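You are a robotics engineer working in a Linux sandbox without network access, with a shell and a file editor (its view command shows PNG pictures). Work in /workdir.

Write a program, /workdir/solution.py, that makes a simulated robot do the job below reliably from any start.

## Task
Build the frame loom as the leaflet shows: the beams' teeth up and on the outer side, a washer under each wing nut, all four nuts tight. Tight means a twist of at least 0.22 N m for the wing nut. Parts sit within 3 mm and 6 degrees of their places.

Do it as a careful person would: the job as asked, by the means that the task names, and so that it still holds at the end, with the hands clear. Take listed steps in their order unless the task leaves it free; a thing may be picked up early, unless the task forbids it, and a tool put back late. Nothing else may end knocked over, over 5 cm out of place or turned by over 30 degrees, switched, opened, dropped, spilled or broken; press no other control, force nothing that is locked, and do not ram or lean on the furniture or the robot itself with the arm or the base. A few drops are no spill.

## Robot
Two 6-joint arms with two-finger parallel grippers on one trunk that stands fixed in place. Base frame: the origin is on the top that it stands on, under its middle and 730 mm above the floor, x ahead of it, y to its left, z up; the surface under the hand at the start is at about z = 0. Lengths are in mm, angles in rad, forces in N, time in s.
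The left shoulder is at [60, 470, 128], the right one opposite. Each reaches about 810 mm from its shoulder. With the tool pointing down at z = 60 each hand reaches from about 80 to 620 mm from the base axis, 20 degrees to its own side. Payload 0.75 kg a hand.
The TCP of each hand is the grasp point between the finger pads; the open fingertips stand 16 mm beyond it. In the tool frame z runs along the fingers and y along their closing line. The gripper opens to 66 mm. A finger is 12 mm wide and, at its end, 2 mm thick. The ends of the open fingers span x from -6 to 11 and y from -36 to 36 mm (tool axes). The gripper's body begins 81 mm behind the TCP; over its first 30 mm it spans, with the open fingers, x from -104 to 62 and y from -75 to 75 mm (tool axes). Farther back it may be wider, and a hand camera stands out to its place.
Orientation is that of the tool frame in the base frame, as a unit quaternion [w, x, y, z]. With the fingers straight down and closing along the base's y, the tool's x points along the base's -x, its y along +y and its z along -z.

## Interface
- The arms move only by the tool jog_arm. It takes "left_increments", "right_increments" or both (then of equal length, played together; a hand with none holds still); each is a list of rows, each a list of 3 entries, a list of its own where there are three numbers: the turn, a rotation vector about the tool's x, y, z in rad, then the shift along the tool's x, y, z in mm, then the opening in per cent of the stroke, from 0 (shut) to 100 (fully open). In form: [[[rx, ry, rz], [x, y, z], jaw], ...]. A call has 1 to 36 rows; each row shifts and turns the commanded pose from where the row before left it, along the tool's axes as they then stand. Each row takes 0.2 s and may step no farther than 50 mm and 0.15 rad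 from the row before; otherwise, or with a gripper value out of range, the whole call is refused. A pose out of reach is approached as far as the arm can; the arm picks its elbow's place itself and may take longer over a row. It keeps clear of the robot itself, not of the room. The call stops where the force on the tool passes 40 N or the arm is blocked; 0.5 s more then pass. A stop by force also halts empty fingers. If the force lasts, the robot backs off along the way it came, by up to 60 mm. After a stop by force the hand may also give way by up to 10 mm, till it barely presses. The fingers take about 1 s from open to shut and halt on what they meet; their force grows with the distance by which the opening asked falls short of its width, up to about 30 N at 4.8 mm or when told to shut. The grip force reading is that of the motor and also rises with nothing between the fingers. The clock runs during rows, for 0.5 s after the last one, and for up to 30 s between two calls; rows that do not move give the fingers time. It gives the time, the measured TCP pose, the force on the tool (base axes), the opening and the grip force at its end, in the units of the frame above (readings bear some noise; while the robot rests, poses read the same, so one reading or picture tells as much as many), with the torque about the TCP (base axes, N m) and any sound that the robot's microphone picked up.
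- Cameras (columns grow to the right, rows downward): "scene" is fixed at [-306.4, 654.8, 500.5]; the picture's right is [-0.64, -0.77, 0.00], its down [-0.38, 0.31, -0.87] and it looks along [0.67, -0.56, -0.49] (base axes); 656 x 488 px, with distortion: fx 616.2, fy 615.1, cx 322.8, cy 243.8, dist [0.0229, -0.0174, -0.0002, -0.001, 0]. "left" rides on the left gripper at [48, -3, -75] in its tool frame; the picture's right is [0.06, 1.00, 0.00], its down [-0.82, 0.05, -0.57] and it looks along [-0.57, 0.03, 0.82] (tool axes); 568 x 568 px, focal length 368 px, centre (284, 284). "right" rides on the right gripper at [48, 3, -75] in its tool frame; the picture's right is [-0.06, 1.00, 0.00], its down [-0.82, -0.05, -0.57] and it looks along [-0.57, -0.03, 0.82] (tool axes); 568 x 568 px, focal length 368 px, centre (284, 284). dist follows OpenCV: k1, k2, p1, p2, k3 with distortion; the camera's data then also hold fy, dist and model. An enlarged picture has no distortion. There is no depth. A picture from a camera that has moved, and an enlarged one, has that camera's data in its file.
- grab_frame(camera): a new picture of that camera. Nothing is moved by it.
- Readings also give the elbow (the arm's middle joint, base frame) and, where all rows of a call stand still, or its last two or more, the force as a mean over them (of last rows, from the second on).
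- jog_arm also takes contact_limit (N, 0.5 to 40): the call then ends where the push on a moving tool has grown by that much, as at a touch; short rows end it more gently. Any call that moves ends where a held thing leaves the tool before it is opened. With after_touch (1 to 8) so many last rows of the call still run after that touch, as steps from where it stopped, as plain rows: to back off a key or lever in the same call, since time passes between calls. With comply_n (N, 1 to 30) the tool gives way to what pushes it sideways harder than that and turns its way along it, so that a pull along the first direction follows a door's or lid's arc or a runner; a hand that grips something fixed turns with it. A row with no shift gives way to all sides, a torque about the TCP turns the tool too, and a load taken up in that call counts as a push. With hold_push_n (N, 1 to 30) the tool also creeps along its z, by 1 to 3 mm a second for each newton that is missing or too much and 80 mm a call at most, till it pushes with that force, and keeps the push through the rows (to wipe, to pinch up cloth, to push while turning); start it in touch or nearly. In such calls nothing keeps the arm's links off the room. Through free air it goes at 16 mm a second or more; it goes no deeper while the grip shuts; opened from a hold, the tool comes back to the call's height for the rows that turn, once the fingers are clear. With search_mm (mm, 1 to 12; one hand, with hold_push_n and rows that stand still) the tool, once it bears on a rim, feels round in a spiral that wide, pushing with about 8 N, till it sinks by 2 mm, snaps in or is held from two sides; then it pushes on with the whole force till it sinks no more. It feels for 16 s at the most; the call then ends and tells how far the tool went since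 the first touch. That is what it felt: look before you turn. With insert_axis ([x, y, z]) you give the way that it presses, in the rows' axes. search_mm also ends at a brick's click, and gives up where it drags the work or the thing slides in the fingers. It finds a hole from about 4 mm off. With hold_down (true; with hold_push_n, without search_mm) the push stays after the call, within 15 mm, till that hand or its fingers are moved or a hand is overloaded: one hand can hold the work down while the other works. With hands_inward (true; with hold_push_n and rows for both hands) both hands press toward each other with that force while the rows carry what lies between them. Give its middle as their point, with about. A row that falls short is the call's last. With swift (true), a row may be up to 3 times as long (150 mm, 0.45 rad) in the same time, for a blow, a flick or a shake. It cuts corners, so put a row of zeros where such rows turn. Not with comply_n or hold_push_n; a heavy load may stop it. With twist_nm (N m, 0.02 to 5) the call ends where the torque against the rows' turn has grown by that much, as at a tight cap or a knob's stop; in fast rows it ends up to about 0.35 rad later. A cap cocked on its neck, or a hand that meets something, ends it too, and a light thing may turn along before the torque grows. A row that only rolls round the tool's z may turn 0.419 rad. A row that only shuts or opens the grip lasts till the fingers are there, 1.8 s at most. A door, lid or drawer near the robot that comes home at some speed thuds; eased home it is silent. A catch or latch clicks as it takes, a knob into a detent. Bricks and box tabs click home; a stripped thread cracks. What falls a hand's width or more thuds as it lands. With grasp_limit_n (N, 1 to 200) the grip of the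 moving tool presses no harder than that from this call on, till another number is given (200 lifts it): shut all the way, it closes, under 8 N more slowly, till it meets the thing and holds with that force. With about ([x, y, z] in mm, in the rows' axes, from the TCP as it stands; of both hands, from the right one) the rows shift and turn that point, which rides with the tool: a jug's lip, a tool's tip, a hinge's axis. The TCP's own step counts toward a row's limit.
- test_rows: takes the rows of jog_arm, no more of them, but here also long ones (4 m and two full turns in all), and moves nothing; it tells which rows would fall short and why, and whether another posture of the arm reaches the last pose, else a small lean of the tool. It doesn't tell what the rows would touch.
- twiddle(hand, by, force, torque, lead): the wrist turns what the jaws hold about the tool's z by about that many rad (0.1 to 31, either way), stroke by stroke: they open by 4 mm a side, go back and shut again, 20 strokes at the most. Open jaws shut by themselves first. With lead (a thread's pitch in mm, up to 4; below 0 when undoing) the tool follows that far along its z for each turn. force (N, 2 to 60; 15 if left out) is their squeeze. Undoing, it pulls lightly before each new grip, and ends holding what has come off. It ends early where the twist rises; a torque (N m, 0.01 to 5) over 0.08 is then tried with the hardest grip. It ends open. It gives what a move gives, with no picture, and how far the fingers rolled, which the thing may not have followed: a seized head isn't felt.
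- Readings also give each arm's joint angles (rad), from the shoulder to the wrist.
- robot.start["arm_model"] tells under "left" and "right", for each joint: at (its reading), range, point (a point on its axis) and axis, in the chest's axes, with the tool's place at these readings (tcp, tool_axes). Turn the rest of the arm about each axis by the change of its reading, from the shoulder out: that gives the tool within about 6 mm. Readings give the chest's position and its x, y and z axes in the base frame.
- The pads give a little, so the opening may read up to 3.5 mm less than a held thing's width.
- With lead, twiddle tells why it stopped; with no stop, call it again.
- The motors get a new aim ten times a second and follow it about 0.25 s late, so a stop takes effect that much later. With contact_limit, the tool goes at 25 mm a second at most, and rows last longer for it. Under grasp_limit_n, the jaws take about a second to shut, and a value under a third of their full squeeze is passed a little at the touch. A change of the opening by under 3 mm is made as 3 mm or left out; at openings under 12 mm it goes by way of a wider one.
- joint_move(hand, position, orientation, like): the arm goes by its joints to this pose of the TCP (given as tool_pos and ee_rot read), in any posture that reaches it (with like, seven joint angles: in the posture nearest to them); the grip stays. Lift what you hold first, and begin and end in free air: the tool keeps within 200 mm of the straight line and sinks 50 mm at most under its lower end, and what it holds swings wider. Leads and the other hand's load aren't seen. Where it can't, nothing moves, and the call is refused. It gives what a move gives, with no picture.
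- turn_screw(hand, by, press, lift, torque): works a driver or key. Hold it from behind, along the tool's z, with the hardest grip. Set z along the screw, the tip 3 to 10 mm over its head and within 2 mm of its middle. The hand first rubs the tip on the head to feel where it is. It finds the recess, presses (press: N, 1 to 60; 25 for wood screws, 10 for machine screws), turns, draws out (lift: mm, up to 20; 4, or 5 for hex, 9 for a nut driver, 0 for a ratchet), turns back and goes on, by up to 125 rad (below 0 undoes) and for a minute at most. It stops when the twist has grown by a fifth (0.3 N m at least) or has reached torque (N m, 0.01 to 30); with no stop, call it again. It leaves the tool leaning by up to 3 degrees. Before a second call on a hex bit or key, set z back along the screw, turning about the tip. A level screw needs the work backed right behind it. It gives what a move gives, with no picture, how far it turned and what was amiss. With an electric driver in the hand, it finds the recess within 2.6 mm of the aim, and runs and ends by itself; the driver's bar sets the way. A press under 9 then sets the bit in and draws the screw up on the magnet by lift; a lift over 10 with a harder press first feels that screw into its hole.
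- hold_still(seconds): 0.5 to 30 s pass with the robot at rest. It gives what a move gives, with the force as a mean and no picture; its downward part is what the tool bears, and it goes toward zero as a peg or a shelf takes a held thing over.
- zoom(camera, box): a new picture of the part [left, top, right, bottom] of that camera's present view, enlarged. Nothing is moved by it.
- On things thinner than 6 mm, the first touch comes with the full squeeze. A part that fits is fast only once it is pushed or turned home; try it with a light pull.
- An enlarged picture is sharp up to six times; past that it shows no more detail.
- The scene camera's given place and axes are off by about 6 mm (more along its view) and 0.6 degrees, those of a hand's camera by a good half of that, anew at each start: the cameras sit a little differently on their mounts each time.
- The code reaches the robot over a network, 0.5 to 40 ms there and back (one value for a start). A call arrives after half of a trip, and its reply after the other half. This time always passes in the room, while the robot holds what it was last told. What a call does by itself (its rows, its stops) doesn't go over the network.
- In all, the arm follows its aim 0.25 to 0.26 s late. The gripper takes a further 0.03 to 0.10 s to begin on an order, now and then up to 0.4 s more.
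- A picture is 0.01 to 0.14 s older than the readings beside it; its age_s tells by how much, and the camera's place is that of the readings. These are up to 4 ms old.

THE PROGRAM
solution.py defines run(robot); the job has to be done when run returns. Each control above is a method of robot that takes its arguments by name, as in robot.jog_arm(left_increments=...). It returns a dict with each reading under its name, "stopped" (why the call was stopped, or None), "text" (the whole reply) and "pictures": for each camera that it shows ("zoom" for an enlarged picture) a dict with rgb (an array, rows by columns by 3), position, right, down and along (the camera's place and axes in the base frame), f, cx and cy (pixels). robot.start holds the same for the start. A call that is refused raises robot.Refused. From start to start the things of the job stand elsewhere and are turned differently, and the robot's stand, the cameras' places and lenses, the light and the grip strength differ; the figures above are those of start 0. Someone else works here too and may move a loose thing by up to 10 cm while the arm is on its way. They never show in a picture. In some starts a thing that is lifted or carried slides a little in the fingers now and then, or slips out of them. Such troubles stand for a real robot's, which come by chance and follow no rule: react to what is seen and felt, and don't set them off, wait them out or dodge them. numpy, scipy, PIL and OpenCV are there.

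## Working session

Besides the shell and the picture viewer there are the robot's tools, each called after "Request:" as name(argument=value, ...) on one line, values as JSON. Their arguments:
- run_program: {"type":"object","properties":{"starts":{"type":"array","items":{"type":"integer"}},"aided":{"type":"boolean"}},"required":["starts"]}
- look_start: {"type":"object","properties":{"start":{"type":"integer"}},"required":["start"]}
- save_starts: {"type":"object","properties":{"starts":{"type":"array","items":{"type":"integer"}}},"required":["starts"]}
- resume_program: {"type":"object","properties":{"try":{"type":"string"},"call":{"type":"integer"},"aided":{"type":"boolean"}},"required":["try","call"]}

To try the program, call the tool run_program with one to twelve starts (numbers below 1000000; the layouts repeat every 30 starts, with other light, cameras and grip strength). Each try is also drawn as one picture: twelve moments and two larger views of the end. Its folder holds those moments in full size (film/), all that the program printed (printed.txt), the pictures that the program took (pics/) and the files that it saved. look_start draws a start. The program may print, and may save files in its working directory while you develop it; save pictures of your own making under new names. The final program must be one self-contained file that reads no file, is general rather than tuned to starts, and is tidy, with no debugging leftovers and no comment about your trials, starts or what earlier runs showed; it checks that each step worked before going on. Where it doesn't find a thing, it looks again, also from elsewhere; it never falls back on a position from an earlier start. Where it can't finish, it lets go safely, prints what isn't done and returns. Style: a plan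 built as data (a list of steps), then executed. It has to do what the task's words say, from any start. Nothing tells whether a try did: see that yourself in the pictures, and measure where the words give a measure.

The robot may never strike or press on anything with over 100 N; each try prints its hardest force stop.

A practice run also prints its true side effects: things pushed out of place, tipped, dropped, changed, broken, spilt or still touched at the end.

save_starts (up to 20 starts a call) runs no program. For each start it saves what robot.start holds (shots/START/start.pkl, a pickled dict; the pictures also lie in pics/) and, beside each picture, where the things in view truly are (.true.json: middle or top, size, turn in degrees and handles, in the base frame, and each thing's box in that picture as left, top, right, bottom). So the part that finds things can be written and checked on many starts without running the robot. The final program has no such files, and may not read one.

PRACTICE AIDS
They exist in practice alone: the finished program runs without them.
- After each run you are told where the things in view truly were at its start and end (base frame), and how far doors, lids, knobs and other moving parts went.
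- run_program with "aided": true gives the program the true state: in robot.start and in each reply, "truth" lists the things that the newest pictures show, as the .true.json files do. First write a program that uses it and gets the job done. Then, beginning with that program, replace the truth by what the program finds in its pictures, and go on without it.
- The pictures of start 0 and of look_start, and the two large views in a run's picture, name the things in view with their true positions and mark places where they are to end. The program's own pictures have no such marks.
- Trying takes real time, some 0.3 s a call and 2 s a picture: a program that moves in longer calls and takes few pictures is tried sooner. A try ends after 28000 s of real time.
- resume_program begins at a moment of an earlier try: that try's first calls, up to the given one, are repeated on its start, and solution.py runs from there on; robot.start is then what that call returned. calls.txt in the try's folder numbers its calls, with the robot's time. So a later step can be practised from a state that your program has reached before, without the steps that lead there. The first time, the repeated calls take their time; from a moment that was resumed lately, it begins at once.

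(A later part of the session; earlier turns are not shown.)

```bash
cd /workdir && ls src dev tools runs | head -100 && wc src/*.py && cat dev/x017.py
```

```text
dev:
__pycache__
base.py
fake.py
lib0.py
off.py
parts0.py
plot.py
refine.py
runs
shapes0.py
t1.py
t10.py
t11.py
t12.py
t13.py
t14.py
t15.py
t16.py
t17.py
t18.py
t19.py
t2.py
t20.py
t21.py
t22.py
t23.py
t24.py
t25.py
t26.py
t27.py
t28.py
t29.py
t3.py
t30.py
t4.py
t5.py
t6.py
t7.py
t8.py
t9.py
tmp
vis0.py
x010.py
x013.py
x014.py
x015.py
x016.py
x017.py

runs:
002_start1
004_start13
005_start13
006_start13
007_start10
007_start20
007_start3
008_start10
008_start20
008_start3
009_start10
009_start20
009_start3
010_start12
010_start22
010_start6
011_start12
011_start22
011_start6
012_start1
012_start10
012_start11
012_start14
012_start15
012_start19
012_start21
012_start24
012_start8
012_start9
013_start1
013_start11
013_start24
014_start1
014_start11
014_start24
015_start1
016_start1
017_start1

src:
10_geometry.py
20_shapes.py
25_parts.py
30_vision.py
40_arm.py
50_bench.py
60_hands.py
70_loom.py

   90   301  2083 src/10_geometry.py
  127   938  6682 src/20_shapes.py
  159   833  5725 src/25_parts.py
  238  1590 12453 src/30_vision.py
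  271  1625 12757 src/40_arm.py
  238  1315 11735 src/50_bench.py
  348  2120 17104 src/60_hands.py
  199  1082  9398 src/70_loom.py
 1670  9804 77937 total
exec(open('/workdir/dev/base.py').read())
def run(robot):
    robot=SPY[0]=Spy(robot);job=load(Loom,robot,'/workdir/runs/014_start1/state_nut.pkl');L=job.left;F=job.frame
    L.line(shift(z=50)@L.T);ims=[];V=[]
    for b,yaw,pitch in((BOLTS[0],0,25),(BOLTS[1],50,30),(BOLTS[2],20,30)):
        p=apply(F.T,[*b,25]);T=pointing((0,0,0),heading(L,p)+rad(yaw),rad(pitch))
        for s in (1,-1):
            T=pointing((0,0,0),heading(L,p)+rad(yaw),s*rad(pitch))
            if (T@L.mount)[2,2]>-.7: break
        T=shift(*p)@T@L.mount@pose(rot_x(rad(-16)))@shift(z=-190)@pose(rot_x(rad(16)))@inv(L.mount)
        job.travel(L,T);L.rest();v=L.look(apply(F.T,[[*b,0],[*b,45]]),12);V.append(v)
        f=Fit(F.shape,F.T,spread_about(F.T,v.T[:3,3],2,.3),[v],4,job.blockers(F));ims.append(draw(v,F.shape,f.T))
    sheet(ims,3,'/workdir/tmp/a.jpg')
```

View /workdir/tmp/a.jpg

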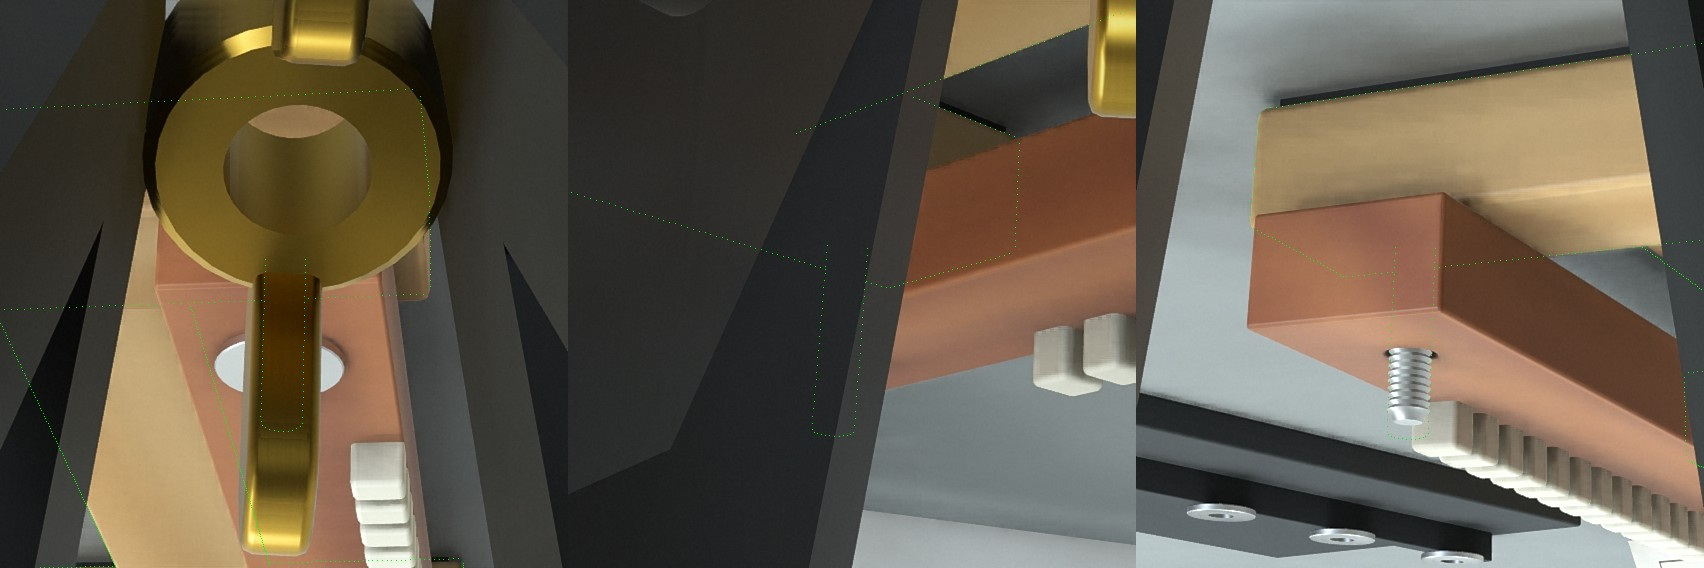

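```bash
cd /workdir && cat src/10_geometry.py src/20_shapes.py src/25_parts.py
```

```text
"""Builds the frame loom: beams, washers, wing nuts, lease stick, heddle blocks, heddle bar."""
from functools import lru_cache
from itertools import product

import cv2
import numpy as np

cv2.setNumThreads(1)
rad, deg, norm = np.radians, np.degrees, np.linalg.norm
EX, EY, EZ = np.eye(3)


# ---------------------------------------------------------------- rigid motions

def rot(vector):
    return cv2.Rodrigues(np.asarray(vector, float))[0]


def rot_log(R):
    sine = np.array([R[2, 1] - R[1, 2], R[0, 2] - R[2, 0], R[1, 0] - R[0, 1]]) / 2
    angle = np.arctan2(norm(sine), (np.trace(R) - 1) / 2)
    if angle > 3:
        return cv2.Rodrigues(np.ascontiguousarray(R))[0].ravel()
    return sine * (angle / norm(sine) if angle > 1e-9 else 1)


def rot_x(a):
    c, s = np.cos(a), np.sin(a)
    return np.array([[1, 0, 0], [0, c, -s], [0, s, c]])


def rot_y(a):
    c, s = np.cos(a), np.sin(a)
    return np.array([[c, 0, s], [0, 1, 0], [-s, 0, c]])


def rot_z(a):
    c, s = np.cos(a), np.sin(a)
    return np.array([[c, -s, 0], [s, c, 0], [0, 0, 1]])


def pose(R=None, p=(0, 0, 0)):
    T = np.eye(4)
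    if R is not None:
        T[:3, :3] = R
    T[:3, 3] = p
    return T


def shift(x=0.0, y=0.0, z=0.0):
    return pose(None, (x, y, z))


def flat(x, y, yaw, z=0.0):
    return pose(rot_z(yaw), (x, y, z))


def inv(T):
    return pose(T[:3, :3].T, -T[:3, :3].T @ T[:3, 3])


def apply(T, points):
    return np.asarray(points, float) @ T[:3, :3].T + T[:3, 3]


def nudge(T, step):
    """T shifted by step[:3] and turned about its own origin by step[3:], along the outer axes."""
    return pose(rot(step[3:]) @ T[:3, :3], T[:3, 3] + step[:3])


def gap(A, B):
    """The step for which nudge(A, step) is B."""
    return np.concatenate([B[:3, 3] - A[:3, 3], rot_log(B[:3, :3] @ A[:3, :3].T)])


def unit(v):
    v = np.asarray(v, float)
    return v / np.maximum(norm(v, axis=-1, keepdims=True), 1e-12)


def wrap(a):
    return (a + np.pi) % (2 * np.pi) - np.pi


def yaw_of(T):
    return np.arctan2(T[1, 0], T[0, 0])


def dot(a, b):
    return (a * b).sum(-1)


# ---------------------------------------------------------------- shapes

WOOD, STEEL, BRASS, BEAM, TOOTH, RED, BLUE, CAP, HOLE, DARK, SLATE, PAPER, SHINY = range(13)
EDGE, SIDE, RIM = range(3)


def rectangle(x0, x1, y0, y1, z):
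    return np.array([[x0, y0, z], [x1, y0, z], [x1, y1, z], [x0, y1, z]], float)


class Shape:
    """A part made of convex solids, with its edges sampled into points."""

    def __init__(self, step):
        self.step, self.rows, self.solids, self.corners, self.stuffs = step, [], [], [], []

    def add(self, X, along, n1, n2, radius, stuff, kind, length):
        extra = np.tile([radius, stuff, kind, length, len(self.solids)], (len(X), 1))
        self.rows.append(np.hstack([*np.broadcast_arrays(X, along, n1, n2), extra]))

    def line(self, a, b, n1, n2, radius, stuff, kind):
        n = max(1, int(round(norm(b - a) / self.step)))
        X = a + np.outer((np.arange(n) + 0.5) / n, b - a)
        self.add(X, unit(b - a), n1, n2, radius, stuff, kind, norm(b - a) / n)

    def loft(self, low, high, stuff, bevel=0.0, edges=True):
        """The solid between two polygons with equally many corners."""
        corners, n = np.vstack([low, high]), len(low)
        faces = [[i, (i + 1) % n, n + (i + 1) % n, n + i] for i in range(n)] + [range(n), range(n, 2 * n)]
        middles = np.array([corners[f].mean(0) for f in faces])
        normals = unit([np.cross(corners[f], np.roll(corners[f], -1, 0)).sum(0) for f in faces])
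        normals *= np.sign(dot(normals, middles - corners.mean(0)))[:, None]
        for i in range(n * edges):
            j = (i + 1) % n
            for a, b, f, g in ((i, j, i, n), (n + i, n + j, i, n + 1), (j, n + j, i, j)):
                inward = -bevel * (normals[f] + normals[g]) / (1 + normals[f] @ normals[g])
                trim = bevel * unit(corners[b] - corners[a]) / 2
                self.line(corners[a] + inward + trim, corners[b] + inward - trim,
                          normals[f], normals[g], bevel, stuff, EDGE)
        self.solids.append(np.c_[normals, dot(normals, middles)])
        self.corners.append(corners)
        self.stuffs.append(stuff)

    def box(self, x, y, length, width, z0, z1, stuff, bevel=0.0):
        span = x - length / 2, x + length / 2, y - width / 2, y + width / 2
        self.loft(rectangle(*span, z0), rectangle(*span, z1), stuff, bevel)

    def plate(self, outline, thickness, stuff, bevel=0.0):
        """An outline in x and z, given a thickness in y."""
        low, high = (np.insert(np.array(outline, float), 1, s * thickness / 2, axis=1) for s in (-1, 1))
        self.loft(low, high, stuff, bevel)

    def ring(self, x, y, r, z, up, stuff, kind, bevel=0.0):
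        n = max(24, int(2 * np.pi * r / self.step))
        a = np.arange(n) * 2 * np.pi / n
        out = np.c_[np.cos(a), np.sin(a), 0 * a]
        self.add(out * r + [x, y, z], np.cross(EZ, out), -out if kind == RIM else out,
                 up * EZ, bevel, stuff, kind, 2 * np.pi * r / n)

    def post(self, x, y, r, z0, z1, stuff, bevel=0.0, loose=False):
        for side in (1, -1):
            self.line(np.array([x, y, z0 + bevel]), np.array([x, y, z1 - bevel]), side * EX, EX, r, stuff, SIDE)
        self.ring(x, y, r - bevel, z1 - bevel, 1, stuff, EDGE, bevel)
        if loose:
            self.ring(x, y, r - bevel, z0 + bevel, -1, stuff, EDGE, bevel)
        a = np.arange(12) * np.pi / 6
        low = np.c_[x + r * np.cos(a), y + r * np.sin(a), 0 * a + z0]
        self.loft(low, low + (z1 - z0) * EZ, stuff, edges=False)

    def hole(self, x, y, r, z0, z1, stuff=HOLE):
        self.ring(x, y, r, z0, -1, stuff, RIM)
        self.ring(x, y, r, z1, 1, stuff, RIM)

    def done(self):
        rows = np.vstack(self.rows)
        self.X, self.t, self.n1, self.n2 = (rows[:, i:i + 3] for i in (0, 3, 6, 9))
        self.radius, self.length = rows[:, 12], rows[:, 15]
        self.stuff, self.kind, self.owner = (rows[:, i].astype(int) for i in (13, 14, 16))
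        self.owner[self.kind == RIM] = -1
        self.lot = (np.arange(len(rows)) * 0.6180339887) % 1
        self.planes = np.zeros((len(self.solids), max(map(len, self.solids)), 4)) + [0, 0, 0, 1e3]
        for i, planes in enumerate(self.solids):
            self.planes[i, :len(planes)] = planes
        self.middles = np.array([c.mean(0) for c in self.corners])
        self.spans = np.array([norm(c - c.mean(0), axis=1).max() for c in self.corners])
        self.tips = np.vstack(self.corners)
        self.middle = (self.tips.min(0) + self.tips.max(0)) / 2
        self.size = norm(self.tips - self.middle, axis=1).max()
        self.skin = np.vstack([self.tips, self.X[(self.kind != RIM) & (self.lot < self.length / 4)]])
        return self

    def outline(self, eye, chosen=slice(None)):
        """Points on the contour as seen from eye, their outward directions, and which of them show."""
        X, t, n1, n2, kind = (a[chosen] for a in (self.X, self.t, self.n1, self.n2, self.kind))
        view = unit(eye - X)
        f1, f2 = dot(n1, view), dot(n2, view)
        out = unit(np.cross(t, view))
        outward = np.where((kind == RIM)[:, None], n1, n1 + n2)
        out *= np.where(kind == SIDE, dot(n1, n2), np.sign(dot(out, outward)))[:, None]
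        shows = np.where(kind == EDGE, f1 * f2 < 0, (kind == SIDE) | (f2 > 0.25))
        return X + out * self.radius[chosen, None], out, shows

    def hides(self, eye, points, owner=None, margin=0.0):
        """Which of the points lie behind or within this shape, seen from eye."""
        ray, off = points - eye, self.middles - eye
        near = dot(off, off) - (unit(ray) @ off.T) ** 2 < (self.spans + 2 * margin) ** 2
        if owner is not None:
            near &= owner[:, None] != np.arange(len(off))
        i, k = np.nonzero(near)
        planes = self.planes[k]
        room = planes[..., 3] + margin - planes[..., :3] @ eye
        speed = dot(planes[..., :3], ray[i, None])
        meet = room / np.where(speed == 0, 1e-12, speed)
        enter = np.where(speed < 0, meet, 0).max(1, initial=0)
        leave = np.where(speed >= 0, meet, 1).min(1, initial=1)
        hidden = np.zeros(len(points), bool)
        hidden[i[leave - enter > 1e-4]] = True
        return hidden

    def distance(self, points, most):
        """About how near the nearest of the points comes to this shape, up to most."""
        points = points[((points > self.tips.min(0) - most) & (points < self.tips.max(0) + most)).all(1)]
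        i, k = np.nonzero(norm(points[:, None] - self.middles, axis=2) < self.spans + most)
        planes = self.planes[k]
        return (dot(planes[..., :3], points[i, None]) - planes[..., 3]).max(1).min(initial=most)


# ---------------------------------------------------------------- the loom's parts and the hand

RAIL, BEAM_TOP, BOLT_TOP, PEG_TOP = 18.0, 33.0, 45.0, 31.5
BOLTS = [(x, y) for x in (-130, 130) for y in (-85, 85)]
TIP = np.array([3.15, 0, 16.0])
PAD = shift(3.15, 0, 13.0)
FINGER = [(16, -1.95, 8.25, 0, 1.7), (-10, -9.1, 13.7, 2.05, 12.7), (-36, -20, 22, 4, 25), (-76, -26, 26, 7, 28)]


def frame_shape():
    s = Shape(1.0)
    for y in (-85, 85):
        s.box(0, y, 300, 28, 0, RAIL, WOOD, 1.2)
        for x in (-130, 130):
            s.post(x, y, 2.85, RAIL, BOLT_TOP, STEEL, 0.5)
        for x in (-60, 2, 48):
            s.post(x, y, 2.85, RAIL, PEG_TOP, BRASS, 0.5)
    for x in (-95, 95):
        s.box(x, 0, 28, 150, 0, 12, WOOD, 1.2)
    return s.done()


def slat_shape(width, length, height, stuff, teeth=()):
    s = Shape(1.0)
    s.box(0, 0, width, length, 0, height, stuff, 0.55)
    for y in (-85, 85):
        s.hole(0, y, 3.4, 0, height)
    for y in teeth:
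        s.box(10.9, y, 7.4, 5.7, height, 22.9, TOOTH, 0.6)
    return s.done()


def bar_shape():
    s = Shape(1.0)
    s.box(0, 0, 16, 196, 4, 20, WOOD, 0.6)
    for y in (-104.5, 104.5):
        s.box(0, y, 24, 13, 0, 24, CAP, 1.0)
    return s.done()


def block_shape():
    s = Shape(0.5)
    s.box(0, 0, 64, 20, 0, 8.9, BLUE, 0.5)
    s.box(0, 0, 32, 20, 7, 24, BLUE, 0.5)
    for side in (-1, 1):
        s.plate([(side * x, z) for x, z in ((8.6, 22), (16, 22), (16, 40), (10.45, 40), (8.6, 37))], 20, BLUE, 0.5)
        s.hole(side * 23, 0, 3.45, 0, 8.9)
    return s.done()


def nut_shape():
    s = Shape(0.25)
    s.post(0, 0, 7, 0, 9, BRASS, 0.7, loose=True)
    wing = (6, 2.5), (12, 4.3), (17.55, 11.35), (16.5, 16.35), (14.6, 18), (10.15, 17.85), (5.35, 8.5)
    for side in (-1, 1):
        s.plate([(side * x, z) for x, z in wing], 4.15, BRASS, 1.4)
    return s.done()


def washer_shape():
    s = Shape(0.25)
    s.post(0, 0, 8.97, 0, 1.6, SHINY, 0.1, loose=True)
    s.hole(0, 0, 3.33, 0, 1.6)
    return s.done()


@lru_cache(100)
def hand_shape(opening, body=True, step=2.0):
    s = Shape(step)
    for side in (-1, 1):
        cuts = [rectangle(x0, x1, side * (opening / 2 + y0), side * (opening / 2 + y1), z)
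                for z, x0, x1, y0, y1 in FINGER]
        for low, high in zip(cuts, cuts[1:]):
            s.loft(low, high, DARK)
    if body:
        s.box(0, 0, 64, 150, -200, -76, DARK)
        s.box(53, 0, 22, 16, -94, -66, DARK)
        s.box(-67, 0, 74, 52, -140, -83, DARK)
    s.done()
    s.lot[s.X[:, 2] < -4] = np.inf
    return s


def board_shape():
    s = Shape(1.0)
    s.box(0, 0, 130, 170, 0, 8, SLATE, 0.8)
    s.loft(rectangle(-34.5, -29.5, -80, 80, 8), rectangle(-34.5, -29.5, -80, 80, 16), SLATE, edges=False)
    return s.done()


def leaflet_shape():
    s = Shape(2.0)
    s.plate([(0, 3.5), (2, 2.5), (153, 263), (151, 264)], 420, PAPER)
    return s.done()


def stand_shape():
    """The robot's trunk and the feet of its arms."""
    s = Shape(2.0)
    s.post(0, 0, 55, 0, 110, DARK)
    s.loft(rectangle(-35, 20, -25, 25, 100), rectangle(-215, -160, -25, 25, 600), DARK)
    for y in (-470, 470):
        s.post(60, y, 112, 0, 25, DARK)
        s.post(60, y, 75, 0, 150, DARK)
    return s.done()


MOUNTING, TURNING, MOVING = range(3)


class Grip:
    """What a grip is good for; its point, closing direction and width; where on the pads the point is to lie."""

    def __init__(self, use, point, axis, width, pad=PAD):
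        self.use, self.point, self.axis, self.width, self.pad = use, np.array(point, float), axis, width, pad


def slat_grips(height, width):
    return [Grip(MOVING if y else MOUNTING, (0, y, height), EX, width) for y in (0, -45, 45)]


class Kind:
    """A sort of thing: how many there are, the stuffs it is known by, how it can lie and be gripped."""

    def __init__(self, name, count, shape, stuffs, period, rests=((0, 0, 0),), grips=()):
        self.name, self.count, self.shape, self.stuffs, self.period = name, count, shape, stuffs, rad(period)
        self.grips = grips
        self.rests = [grounded(shape, pose(rot(rad(turn))) @ shift(*-shape.middle)) for turn in rests]

    def spread(self, T):
        return spread_of(10, 1, 5 if self is NUT else 1, 10)


def lowest(shape, T):
    return apply(T, shape.tips)[:, 2].min()


def grounded(shape, T):
    return shift(z=-lowest(shape, T)) @ T


FRAME = Kind('frame', 1, frame_shape(), [WOOD, BRASS], 360,
             grips=[Grip(MOVING, (-15, y, 9), EY, 28) for y in (-85, 85)])
WARP_BEAM = Kind('warp beam', 2, slat_shape(30, 210, 15, BEAM, range(-54, 55, 9)), [BEAM], 360, grips=slat_grips(6.5, 30))
STICK = Kind('lease stick', 1, slat_shape(20, 200, 9, RED), [RED], 180, grips=slat_grips(4.3, 20))
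BAR = Kind('heddle bar', 1, bar_shape(), [WOOD, CAP], 180, grips=slat_grips(10, 16))
BLOCK = Kind('heddle block', 2, block_shape(), [BLUE], 360, [(0, 0, 0), (90, 0, 0)],
             [Grip(MOUNTING, (0, 0, 15), EY, 20), Grip(TURNING, (0, 0, 27), EX, 32), Grip(MOVING, (0, 0, 20), EZ, 40)])
NUT = Kind('wing nut', 4, nut_shape(), [BRASS], 360, [(0, 0, 0), (90, 0, 0)],
           [Grip(MOUNTING, (0, 0, 4.7), EY, 14, shift(0.6, 0, 13)), Grip(TURNING, (0, 0, 12), EX, 35),
            Grip(MOVING, (0, 0, 5.5), EZ, 11)] + [Grip(MOVING, (x, 0, 9.5), EZ, 17) for x in (-11.5, 11.5)])
WASHER = Kind('washer', 4, washer_shape(), [SHINY], 1,
              grips=[Grip(MOUNTING, (0, 0, 0.8), rot_z(rad(yaw))[:, 0], 18) for yaw in range(0, 180, 30)])
BOARD = Kind('parts board', 1, board_shape(), [SLATE], 180)
LEAFLET = Kind('leaflet', 1, leaflet_shape(), [PAPER], 360)
STAND = Kind('stand', 1, stand_shape(), [DARK], 360)
KINDS = [FRAME, BOARD, WARP_BEAM, STICK, BAR, BLOCK, NUT, WASHER]
```

```bash
cd /workdir && cat src/30_vision.py src/40_arm.py
```

```text
# ---------------------------------------------------------------- pictures

# hue (degrees), saturation and log brightness, all against the table's grey
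ANY = (-9, 9)
COLOURS = {WOOD: ((-68, -46), (0.26, 0.72), ANY), BRASS: ((-100, -58), (0.62, 9), ANY),
           BEAM: ((-45, -22), (0.30, 0.9), ANY), RED: ((-20, 0), (0.40, 9), ANY),
           BLUE: ((118, 168), (0.13, 9), ANY), CAP: ((-50, -22), (0.22, 0.6), (-9, -0.2)),
           STEEL: (None, (-9, 0.22), (-0.45, 9)), TOOTH: (None, (-9, 0.27), (-0.35, 9)),
           DARK: (None, (-9, 0.3), (-9, -0.5)), SLATE: (None, (-9, 0.12), (-9, -0.3)),
           PAPER: (None, (-9, 0.22), (0.1, 9)), SHINY: (None, (-9, 0.22), (-0.6, 9)), HOLE: (None, ANY, ANY)}
HUED = np.array([COLOURS[stuff][0] is not None for stuff in range(len(COLOURS))])


def within(x, span, soft):
    return np.clip(np.minimum(x - span[0], span[1] - x) / soft + 0.5, 0, 1)


def like(colours, stuff):
    hue, saturation, light = colours
    hues, saturations, lights = COLOURS[stuff]
    score = within(saturation, saturations, 0.1) * within(light, lights, 0.2)
    return score if hues is None else score * within(hue, hues, 6)


class View:
    """A picture, the pose T of its camera, and the pixels that the fingers block."""

    def __init__(self, picture, grey):
        self.rgb, self.T = picture['rgb'], None
        self.f, self.c = float(picture['f']), np.array([picture['cx'], picture['cy']]) - 0.5
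        self.size = np.array(self.rgb.shape[1::-1])
        self.cache, self.blocked = {}, np.zeros(self.rgb.shape[:2], bool)
        self.grey = self.table_grey(grey)

    def table_grey(self, usual):
        L = np.log(cv2.resize(self.rgb, None, fx=0.125, fy=0.125, interpolation=cv2.INTER_AREA) + 6.0).reshape(-1, 3)
        if usual is None:
            return np.median(L[(np.ptp(L, axis=1) < 0.25) & (L.mean(1) > np.log(70))], 0)
        light = (L - usual).mean(1)
        plain = light[(np.ptp(L - usual, axis=1) < 0.045) & (abs(light - 0.05) < 0.33)]
        return usual + np.median(np.r_[plain, np.zeros(len(L) // 25)])

    def smooth(self, sigma):
        if sigma not in self.cache:
            self.cache[sigma] = cv2.GaussianBlur(self.rgb.astype(np.float32), (0, 0), sigma)
        return self.cache[sigma]

    def pixels(self, points):
        local = (points - self.T[:3, 3]) @ self.T[:3, :3]
        return local[..., :2] / np.maximum(local[..., 2:], 1.0) * self.f + self.c, local[..., 2]

    def ground(self, pixels, z):
        """Where the rays of these pixels meet the level z."""
        xy = (np.asarray(pixels, float) - self.c) / self.f
        rays = np.concatenate([xy, np.ones_like(xy[..., :1])], -1) @ self.T[:3, :3].T
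        return self.T[:3, 3] + rays * (z - self.T[2, 3]) / np.minimum(rays[..., 2:], -0.02)

    def colours(self, rgb):
        L = np.log(rgb + 6) - self.grey.astype(np.float32)
        u, v = L[..., 0] - L[..., 1], L[..., 2] - L[..., 1]
        return deg(np.arctan2(v, u)), np.hypot(u, v), L.mean(-1)

    def likeness(self, stuff):
        if 'colours' not in self.cache:
            self.cache['colours'] = self.colours(self.smooth(1.2))
        if ('like', stuff) not in self.cache:
            score = like(self.cache['colours'], stuff)
            if stuff == SHINY:
                width = int(12 * self.f / self.T[2, 3]) | 1
                rise = cv2.morphologyEx(self.cache['colours'][2], cv2.MORPH_TOPHAT, np.ones((width, width)))
                score *= within(rise, (0.2, 9), 0.15)
            self.cache['like', stuff] = score.astype(np.float32)
        return self.cache['like', stuff]

    def scale(self, point):
        """Pixels to the millimetre at this point."""
        return self.f / max(20.0, self.pixels(point)[1])

    def cover(self, shape, T, mm):
        """The pixels that the shape covers, with a rim."""
        width = int(2 * mm * self.scale(apply(T, shape.middle))) | 1
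        return cv2.dilate((self.paint(shape, T) >= 0).astype(np.uint8), np.ones((width, width))) > 0

    def paint(self, shape, T, project=None, size=None):
        """A picture of the shape's stuffs, with -1 beside it."""
        canvas = np.full((self.size if size is None else size)[::-1], -1, np.int16)
        for i in np.argsort(-norm(apply(T, shape.middles) - self.T[:3, 3], axis=1)):
            at, depth = (project or self.pixels)(apply(T, shape.corners[i]))
            if depth.min() > 1:
                hull = cv2.convexHull((np.clip(at, -3e4, 3e4) * 8).round().astype(np.int32))
                cv2.fillConvexPoly(canvas, hull, int(shape.stuffs[i]), shift=3)
        return canvas


def find_edges(view, shape, T, reach, blockers, spacing=4.0):
    """Looks along the normals of the shape's contour for the edges in the picture."""
    eye = apply(inv(T), view.T[:3, 3])
    X, out, shows = shape.outline(eye)
    W = apply(T, X)
    at, depth = view.pixels(W)
    along = view.pixels(W + 0.1 * shape.t @ T[:3, :3].T)[0] - at
    dense = np.where((shape.stuff == HOLE) | (shape.kind == SIDE), 2.0, 1.0)
    k = np.nonzero(shows & (depth > 15) & (at > 3).all(1) & (at < view.size - 4).all(1)
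                   & (shape.lot < norm(along, axis=1) * 10 * shape.length * dense / spacing))[0]
    k = k[~view.blocked[at[k, 1].round().astype(int), at[k, 0].round().astype(int)]]
    k = k[~shape.hides(eye, X[k] + 0.3 * out[k], shape.owner[k], -0.1)]
    for other, place in blockers:
        k = k[~other.hides(apply(inv(place), view.T[:3, 3]), apply(inv(place), W[k] + 0.5 * EZ))]
    if len(k) == 0:
        return None
    W, at, stuff, along = W[k], at[k], shape.stuff[k], unit(along[k])
    normal = along[:, ::-1] * [1, -1]
    normal *= np.sign(dot(normal, view.pixels(W + 0.1 * out[k] @ T[:3, :3].T)[0] - at))[:, None]
    pitch = 1.0 if reach < 16 else 2.0
    n = int(np.ceil(reach / pitch)) + 3
    steps = np.arange(-n, n + 1) * pitch
    line = at[:, None] + steps[None, :, None] * normal[:, None]
    profile = sum(cv2.remap(view.smooth(0.7 * pitch), (line + s * along[:, None]).astype(np.float32), None,
                            cv2.INTER_LINEAR, borderMode=cv2.BORDER_REPLICATE) for s in (-1.3, 0, 1.3)) / 3
    colours = view.colours(profile)
    change = (profile[:, 2:] - profile[:, :-2]) / np.exp(view.grey).astype(np.float32)
    light = change.mean(-1)
    slope = np.sqrt(dot(change, change) - 2.6 * light ** 2)
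    inside = np.zeros(profile.shape[:2])
    for s in np.unique(stuff):
        inside[stuff == s] = like([c[stuff == s] for c in colours], s)
    strength = slope[:, 2:-2]
    peak = (strength >= slope[:, 1:-3]) & (strength > slope[:, 3:-1])
    score = peak * strength ** 2 / (strength ** 2 + 0.07 ** 2) * np.maximum(inside[:, 1:-5], inside[:, :-6])
    score *= 1 - 0.9 * HUED[stuff, None] * np.minimum(inside[:, 5:-1], inside[:, 6:])
    score *= (stuff != HOLE)[:, None] | (light[:, 2:-2] < 0)
    best = (score * (0.3 + strength) * np.exp(-(steps[3:-3] / reach) ** 2)).argmax(1)
    rows = np.arange(len(k))
    a, b, c = (slope[rows, best + j] for j in (1, 2, 3))
    offset = steps[best + 3] + pitch * np.clip(0.5 * (a - c) / np.minimum(a - 2 * b + c, -1e-9), -0.5, 0.5)
    weight = np.where(score[rows, best] > 0.2, score[rows, best], 0)
    return dict(k=k, X=X[k], normal=normal, found=at + offset[:, None] * normal, weight=weight, view=view,
                leeway=np.maximum(1.5, 0.3 * view.f / depth[k]))


def misses(edges, T):
    """Pixel misses along the normals, and their slopes against a nudge of T."""
    view, normal = edges['view'], edges['normal']
    W = apply(T, edges['X'])
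    at, depth = view.pixels(W)
    slope = np.c_[normal, -dot(normal, at - view.c) / view.f] * (view.f / depth)[:, None] @ view.T[:3, :3].T
    return dot(edges['found'] - at, normal), np.hstack([slope, np.cross(W - T[:3, 3], slope)])


class Fit:
    """The pose near guess (covariance: spread) at which the shape's contour lies on the pictures' edges."""

    def __init__(self, shape, guess, spread, views, mm, blockers=()):
        self.T, self.covariance, self.share, self.count = guess, spread, 0.0, 0
        prior = np.linalg.inv(spread)
        scale = max(view.scale(apply(guess, shape.middle)) for view in views)
        first, last = np.clip(mm * scale, 5, 80), max(3.0, 0.5 * scale)
        for reach in np.r_[np.geomspace(first, last, 2 + int(2 * np.log(max(1, first / last)))), last]:
            self.edges = [e for e in (find_edges(view, shape, self.T, reach, blockers) for view in views) if e]
            if not self.edges:
                return
            weight, leeway = (np.concatenate([e[key] for e in self.edges]) for key in ('weight', 'leeway'))
            for soft in reach * np.array([0.6, 0.4, 0.25, 0.18]):
                miss, J = map(np.concatenate, zip(*[misses(e, self.T) for e in self.edges]))
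                w = weight / (1 + (miss / np.maximum(soft, leeway / 2)) ** 2) ** 2 / max(1.0, 0.3 * reach) ** 2
                H = J.T * w @ J + prior
                self.T = nudge(self.T, np.linalg.solve(H, J.T * w @ miss + prior @ gap(self.T, guess)))
        good = (weight > 0) & (abs(miss) < leeway)
        self.covariance, self.share, self.count = np.linalg.inv(H), good.mean(), good.sum()


def spread_of(across, up, tilt, turn):
    """A pose's covariance from millimetres and degrees."""
    return np.diag(np.r_[across, across, up, rad([tilt, tilt, turn])] ** 2)


def spread_about(T, centre, mm, degrees):
    """The covariance of T if it swings about centre."""
    A = np.eye(6)
    A[:3, 3:] = np.cross(np.eye(3), T[:3, 3] - centre).T
    return A @ spread_of(mm, mm, degrees, degrees) @ A.T


def patches(view, kind, free, level):
    """The middles of the patches of the kind's colour, largest first, with their share of its size."""
    mask = ((view.likeness(kind.stuffs[0]) > 0.5) & free).astype(np.uint8)
    mask = cv2.morphologyEx(mask, cv2.MORPH_CLOSE, np.ones((5, 5)))
    _, _, stats, middles = cv2.connectedComponentsWithStats(mask)
    sides = np.sort(np.ptp(kind.shape.tips, axis=0))
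    found = []
    for area, middle in zip(stats[1:, 4], middles[1:]):
        point = view.ground(middle, level + kind.shape.middle[2])
        share = area / view.scale(point) ** 2 / (sides[1] * sides[2])
        if 0.1 < share < 2.5 and area > 25 and norm(point - view.T[:3, 3]) < 650:
            found.append((share, point))
    return sorted(found, key=lambda patch: -patch[0])


def match(view, kind, centre, free, level):
    """The likeliest poses near centre, by laying the kind's outline on its colours."""
    half, play, grain = 56, 36, kind.shape.size / 40
    steps = np.arange(-half - play, half + play) * grain
    plane = np.stack(np.meshgrid(centre[0] + steps, centre[1] + steps, centre[2]), -1)[:, :, 0]
    at = view.pixels(plane)[0].astype(np.float32)
    layers = {stuff: cv2.remap((view.likeness(stuff) - 0.4) * free, at, None, cv2.INTER_LINEAR)
              for stuff in kind.stuffs}

    def project(points):
        pixels, depth = view.pixels(points)
        return (view.ground(pixels, centre[2]) - centre)[:, :2] / grain + half, depth

    peaks = []
    for rest in kind.rests:
        ring = []
        for yaw in np.arange(0, kind.period, rad(5 if kind.shape.size > 50 else 15)):
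            T = flat(centre[0], centre[1], yaw, level) @ rest
            stencil = view.paint(kind.shape, T, project, (2 * half, 2 * half))
            score = sum(cv2.matchTemplate(layer, (stencil == stuff).astype(np.float32), cv2.TM_CCORR)
                        for stuff, layer in layers.items())
            _, best, _, (i, j) = cv2.minMaxLoc(score)
            ring.append((best, shift((i - play) * grain, (j - play) * grain) @ T))
        peaks += [peak for i, peak in enumerate(ring)
                  if peak[0] >= max(ring[i - 1][0], ring[(i + 1) % len(ring)][0])]
    peaks.sort(key=lambda peak: -peak[0])
    return [T for score, T in peaks[:4] if score > 0.85 * peaks[0][0] > 0]


def filling(view, kind, T, free):
    """How much of the thing shows in the picture, and how much of that has the right colour."""
    painted = view.paint(kind.shape, T)
    whole = view.paint(kind.shape, T, lambda points: (view.pixels(points)[0] / 4 + 200, view.pixels(points)[1]),
                       (540, 540))
    shows = (painted == kind.stuffs[0]) & free
    if not shows.any():
        return 0.0, 0.0
    return shows.sum() / max(shows.sum(), 16 * (whole == kind.stuffs[0]).sum()), view.likeness(kind.stuffs[0])[shows].mean()


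# ---------------------------------------------------------------- arms

LIMITS = np.array([[-2.5, -1.6, 0.5, -1.9, 0.12, -3.0], [2.5, 1.2, 3.0, 1.9, 2.15, 3.0]])
LINKS = [(0, 0, 0), (0, 0, 0), (59.55, 0, 300), (0, 0, 200), (0, 0, 100), (0, 0, 199.8)]
UPPER, FORE, HAND = np.hypot(59.55, 300), 300.0, 199.8
STROKE = 66.0
# how far off the base, the joint zeros, the camera mount and the sag of three joints may be
DOUBTS = np.r_[6, 6, 3, 0.012, 0.012, 0.02, rad([2, 2, 2, 4, 3, 4]), 4, 4, 4, [0.006] * 3, [0.01] * 3]


class Stopped(Exception):
    """A move ended before its last row."""


def chain(q):
    """The joints' poses, from the shoulder; the last one is the tool's."""
    R, p, joints = np.eye(3), np.zeros(3), []
    for angle, link, turn in zip(q, LINKS, (rot_z, rot_y, rot_y, rot_z, rot_y, rot_z)):
        p = p + R @ link
        R = R @ turn(angle)
        joints.append(pose(R, p))
    return joints


def forward(q):
    return chain(q)[-1]


def sagging(q):
    """How the joints give under the arm's weight, for each of the three sag figures."""
    fore = np.sin(q[1] + q[2])
    return np.eye(6)[:, [1, 2, 4]] * [(np.sin(q[1] + 0.2) + fore) / 2, fore, np.sin(q[1] + q[2] + q[4])]


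def backward(T):
    """The joint angles for a pose of the tool; beyond reach the elbow is straight."""
    x, y, z = T[:3, 3] - HAND * T[:3, 2]
    cosine = np.clip((x * x + y * y + z * z - UPPER ** 2 - FORE ** 2) / (2 * UPPER * FORE), -1, 1)
    bend, kink = np.arccos(cosine), np.arctan2(LINKS[2][0], LINKS[2][2])
    waist = np.arctan2(y, x)
    lean = np.arctan2(np.hypot(x, y), z) - np.arctan2(FORE * np.sin(bend), UPPER + FORE * cosine) - kink
    M = (rot_z(waist) @ rot_y(lean + bend + kink)).T @ T[:3, :3]
    return np.array([waist, lean, bend + kink, np.arctan2(M[1, 2], M[0, 2]),
                     np.arccos(np.clip(M[2, 2], -1, 1)), np.arctan2(M[2, 1], -M[2, 0])])


def from_quaternion(wxyz):
    w, v = wxyz[0], np.array(wxyz[1:])
    return rot(unit(v) * 2 * np.arctan2(norm(v), w))


def camera_pose(picture):
    u, _, v = np.linalg.svd(np.array([picture['right'], picture['down'], picture['along']]).T)
    return pose(u @ v, picture['position'])


def turning(axes, centres, point):
    return np.c_[np.cross(axes, point - centres), axes].T


def between(A, B, pace, turn=0.12):
    """Poses along the straight way from A to B."""
    step = gap(A, B)
    n = int(max(1, np.ceil(norm(step[:3]) / pace), np.ceil(norm(step[3:]) / turn)))
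    return [nudge(A, step * i / n) for i in range(1, n + 1)]


def joint_steps(a, b, pace):
    """Joint angles from a to b, so that the tool moves by about pace at a time."""
    n = int(max(norm(forward(a)[:3, 3] - forward(b)[:3, 3]) / pace, abs(b - a).max() * 280 / pace)) + 1
    return [a + (b - a) * i / n for i in range(1, n + 1)]


class Arm:
    """Moves one arm. Poses are true ones, as far as the calibration in self.errors tells."""

    def __init__(self, robot, side):
        self.robot, self.side = robot, side
        start = robot.start
        self.shoulder = shift(*np.add(start['arm_model'][side]['point'][1], start['chest position']))
        hand = 1 if side == 'left' else -1
        self.given_mount = pose(rot_z(rad(90 - 3.43 * hand)) @ rot_x(rad(-35.07)), (48, -2.88 * hand, -74.7))
        self.errors, self.calibrated, self.skews, self.grey = np.zeros(len(DOUBTS)), False, [], None
        self.lens = {key: start['pictures'][side][key] for key in ('f', 'cx')}
        self.note(start)
        self.aim, self.bias, self.way = self.q.copy(), np.zeros(6), np.zeros(6)
        self.jaw, self.held = STROKE, None

    def note(self, reply):
        self.read = pose(from_quaternion(reply[self.side + '_ee_rot']), reply[self.side + '_tool_pos'])
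        self.q = self.joints_of(self.read)
        self.opening, self.twist = reply[self.side + '_opening'], np.array(reply[self.side + '_torque'])

    def joints_of(self, read):
        return backward(inv(self.shoulder) @ read)

    @property
    def base(self):
        return nudge(self.shoulder, self.errors[:6])

    @property
    def mount(self):
        return nudge(self.given_mount, self.errors[12:18])

    @property
    def T(self):
        return self.tool_at(self.q)

    def offsets(self, q):
        return self.errors[6:12] + sagging(q) @ self.errors[18:]

    def tool_at(self, q):
        return self.base @ forward(q + self.offsets(q))

    def slopes(self, q, point):
        """How each joint shifts and turns what is at this point."""
        joints = self.base @ np.array(chain(q + self.offsets(q)))
        return turning(joints[range(6), :3, [2, 1, 1, 2, 1, 2]], joints[:, :3, 3], point)

    def solve(self, T):
        """The joint readings at which the tool truly stands at T, or None."""
        true = backward(inv(self.base) @ T)
        q = true - self.offsets(true - self.offsets(true))
        return q if ((q > LIMITS[0]) & (q < LIMITS[1])).all() else None

    @staticmethod
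    def friction(q):
        """How far each joint trails its aim while it moves."""
        load = (np.sin(q[1] + 0.2) + np.sin(q[1] + q[2])) / 2
        return rad([0.2, 0.15 + 0.5 * load, 0.33, 0.08, 0.05, 0.25])

    def send(self, aims, jaws, **options):
        """Plays one row for each of the aims, which are joint angles."""
        last, rows = forward(self.aim), []
        for aim, jaw in zip(aims, jaws):
            T = forward(aim)
            for part in between(last, T, 49, 0.148):
                step = inv(last) @ part
                rows.append([rot_log(step[:3, :3]).tolist(), step[:3, 3].tolist(), 100 * jaw / STROKE])
                last = part
        self.aim, self.jaw = aims[-1], jaws[-1]
        self.play(rows, **options)

    def play(self, rows, **options):
        for i in range(0, len(rows), 36):
            reply = self.robot.jog_arm(**{self.side + '_increments': rows[i:i + 36]}, **options)
            self.note(reply)
            if reply['stopped']:
                self.aim, self.bias, self.way = self.q.copy(), np.zeros(6), np.zeros(6)
                raise Stopped(reply['stopped'])

    def follow(self, path, jaw=None, learn=True):
        """Runs through joint angles, leading each joint by its friction."""
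        before = self.q
        heading, aims = np.zeros(6), []
        for q, last in zip(path, [before] + path[:-1]):
            heading = np.clip(heading + (q - last) / rad(0.06), -1, 1)
            aims.append(q + self.bias + heading * self.friction(q))
        self.way = heading
        self.send(aims, [self.jaw if jaw is None else jaw] * len(aims))
        if learn:
            moved = np.clip((self.q - before) / rad(0.1), -1, 1) if len(path) == 1 else heading
            band = self.friction(self.q)
            lag = self.aim - self.q
            self.bias = np.where(abs(moved) == 1, lag - moved * band,
                                 np.clip(self.bias, lag - 0.7 * band, lag + 0.7 * band))

    def line(self, T, pace=30.0, jaw=None, learn=True):
        path = [self.solve(P) for P in between(self.T, T, pace)]
        if any(q is None for q in path):
            raise Stopped('the way leads out of reach')
        self.follow(path, jaw, learn)

    def creep(self, T, point, pace=4.0):
        """A short, exact step of the tool's point: the wrist makes up for big joints that would have to turn back."""
        weights = np.array([1, 1, 0.5, 25, 25, 80])
        miss = gap(self.T @ shift(*point), T @ shift(*point))
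        slopes = self.slopes(self.q, apply(self.T, point))
        free, sinking = np.ones(6, bool), np.linalg.solve(slopes, np.eye(6)[2] * miss[2])
        for _ in range(4):
            step = np.linalg.lstsq(slopes * free * weights[:, None], miss * weights, rcond=None)[0] * free
            free[:3] &= ((step * self.way >= 0) | (step * sinking > rad(0.15) ** 2))[:3]
        way = np.where(abs(step) > rad(0.02), np.sign(step), self.way)
        wound = self.aim + (way - self.way) * self.friction(self.q)
        self.way, n = way, int(norm(miss[:3]) / pace) + 1
        self.send([wound + step * i / n for i in range(1, n + 1)], [self.jaw] * n)
        note('  creep', miss * [1, 1, 1, 57.3, 57.3, 57.3], '->', gap(self.T @ shift(*point), T @ shift(*point)) * [1, 1, 1, 57.3, 57.3, 57.3], 'lag', deg(self.aim - self.q), way.astype(int))

    def swing(self, q, pace=40.0, jaw=None):
        """Goes to the joint angles q with all joints turning evenly."""
        self.follow(joint_steps(self.q, q, pace), jaw)

    def rest(self):
        self.send([self.aim], [self.jaw])

    def grip(self, jaw, **options):
        self.send([self.aim], [jaw], **options)

    def look(self, points=None, rim=0.0):
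        """A picture from the hand's camera, enlarged round the points if there are any."""
        if points is None:
            picture = self.robot.grab_frame(camera=self.side)['pictures'][self.side]
        else:
            local = apply(inv(self.T @ self.mount), points)
            at = local[:, :2] / np.maximum(local[:, 2:], 1) * self.lens['f'] + self.lens['cx']
            at = np.clip(at, 0, 2 * self.lens['cx'])
            half = np.ptp(at, axis=0).max() / 2 + 8 + rim * self.lens['f'] / max(60, local[:, 2].mean())
            half = np.clip(half, 50, self.lens['cx'])
            middle = np.clip((at.min(0) + at.max(0)) / 2, half, 2 * self.lens['cx'] - half)
            box = np.r_[middle - half, middle + half].round().astype(int).tolist()
            picture = self.robot.zoom(camera=self.side, box=box)['pictures']['zoom']
        read = camera_pose(picture) @ inv(self.given_mount)
        self.skews.append(read[:3, 3] - self.read[:3, 3])
        view = View(picture, self.grey)
        view.q, view.opening = self.joints_of(shift(*-np.median(self.skews, 0)) @ read), self.opening
        self.grey = view.grey if self.grey is None else self.grey
        return self.place(view)

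    def place(self, view):
        """Gives the view its camera's pose by the present calibration, and masks the fingers."""
        view.tool = self.tool_at(view.q)
        view.T = view.tool @ self.mount
        fingers = view.paint(hand_shape(round(view.opening), False), view.tool) >= 0
        width = int((1.2 if self.calibrated else 7) * view.f / 100) * 2 + 1
        view.blocked = cv2.dilate(fingers.astype(np.uint8), np.ones((width, width))) > 0
        return view


class Sight:
    """A thing's pose as a hand's camera saw it; the thing None stands for that hand's fingertips."""

    def __init__(self, arm, view, thing, T, covariance):
        self.arm, self.q, self.thing, self.seen = arm, view.q, thing, inv(view.T) @ T
        self.weight = np.linalg.inv(np.linalg.cholesky(covariance))

    def miss(self):
        """The weighted miss, and its slopes against the arm's errors."""
        arm = self.arm
        tool = arm.tool_at(self.q) if self.thing else np.eye(4)
        camera = tool @ arm.mount
        seen, target = (camera @ self.seen, self.thing.T) if self.thing else (camera @ self.seen @ PAD, PAD)
        at = seen[:3, 3]
        swing = arm.slopes(self.q, at) * bool(self.thing)
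        slopes = np.c_[np.c_[np.eye(6, 3), turning(np.eye(3), arm.base[:3, 3], at)] * bool(self.thing), swing,
                       np.eye(6, 3) @ tool[:3, :3], turning(tool[:3, :3].T, camera[:3, 3], at), swing @ sagging(self.q)]
        return self.weight @ gap(target, seen), self.weight @ slopes * DOUBTS


def calibrate(sights):
    """Fits the arms' errors, and the places of the things, to all the sights."""
    arms = list(dict.fromkeys(sight.arm for sight in sights))
    things = list(dict.fromkeys(sight.thing for sight in sights if sight.thing))
    n, slide = len(DOUBTS), np.eye(6)[:, [0, 1, 5]] * [50, 50, 0.2]
    for turn in range(6):
        miss, J = np.zeros((len(sights), 6)), np.zeros((len(sights), 6, n * len(arms) + 3 * len(things)))
        for i, sight in enumerate(sights):
            miss[i], J[i, :, n * arms.index(sight.arm):][:, :n] = sight.miss()
            if sight.thing:
                J[i, :, n * len(arms) + 3 * things.index(sight.thing):][:, :3] = -sight.weight @ slide
        J, sizes = J.reshape(miss.size, -1), norm(miss, axis=1)
        trust = 1 / (1 + (turn > 1) * (sizes / max(6, 2.5 * np.median(sizes))) ** 4)
        x = np.concatenate([arm.errors / DOUBTS for arm in arms] + [np.zeros(3 * len(things))])
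        weighted = J.T * np.repeat(trust, 6)
        step = -np.linalg.solve(weighted @ J + np.eye(len(x)), weighted @ miss.ravel() + x)
        for arm, change in zip(arms, step[:n * len(arms)].reshape(-1, n)):
            arm.errors = arm.errors + change * DOUBTS
        for thing, change in zip(things, step[n * len(arms):].reshape(-1, 3)):
            thing.local = nudge(thing.local, slide @ change)
    return sizes
```

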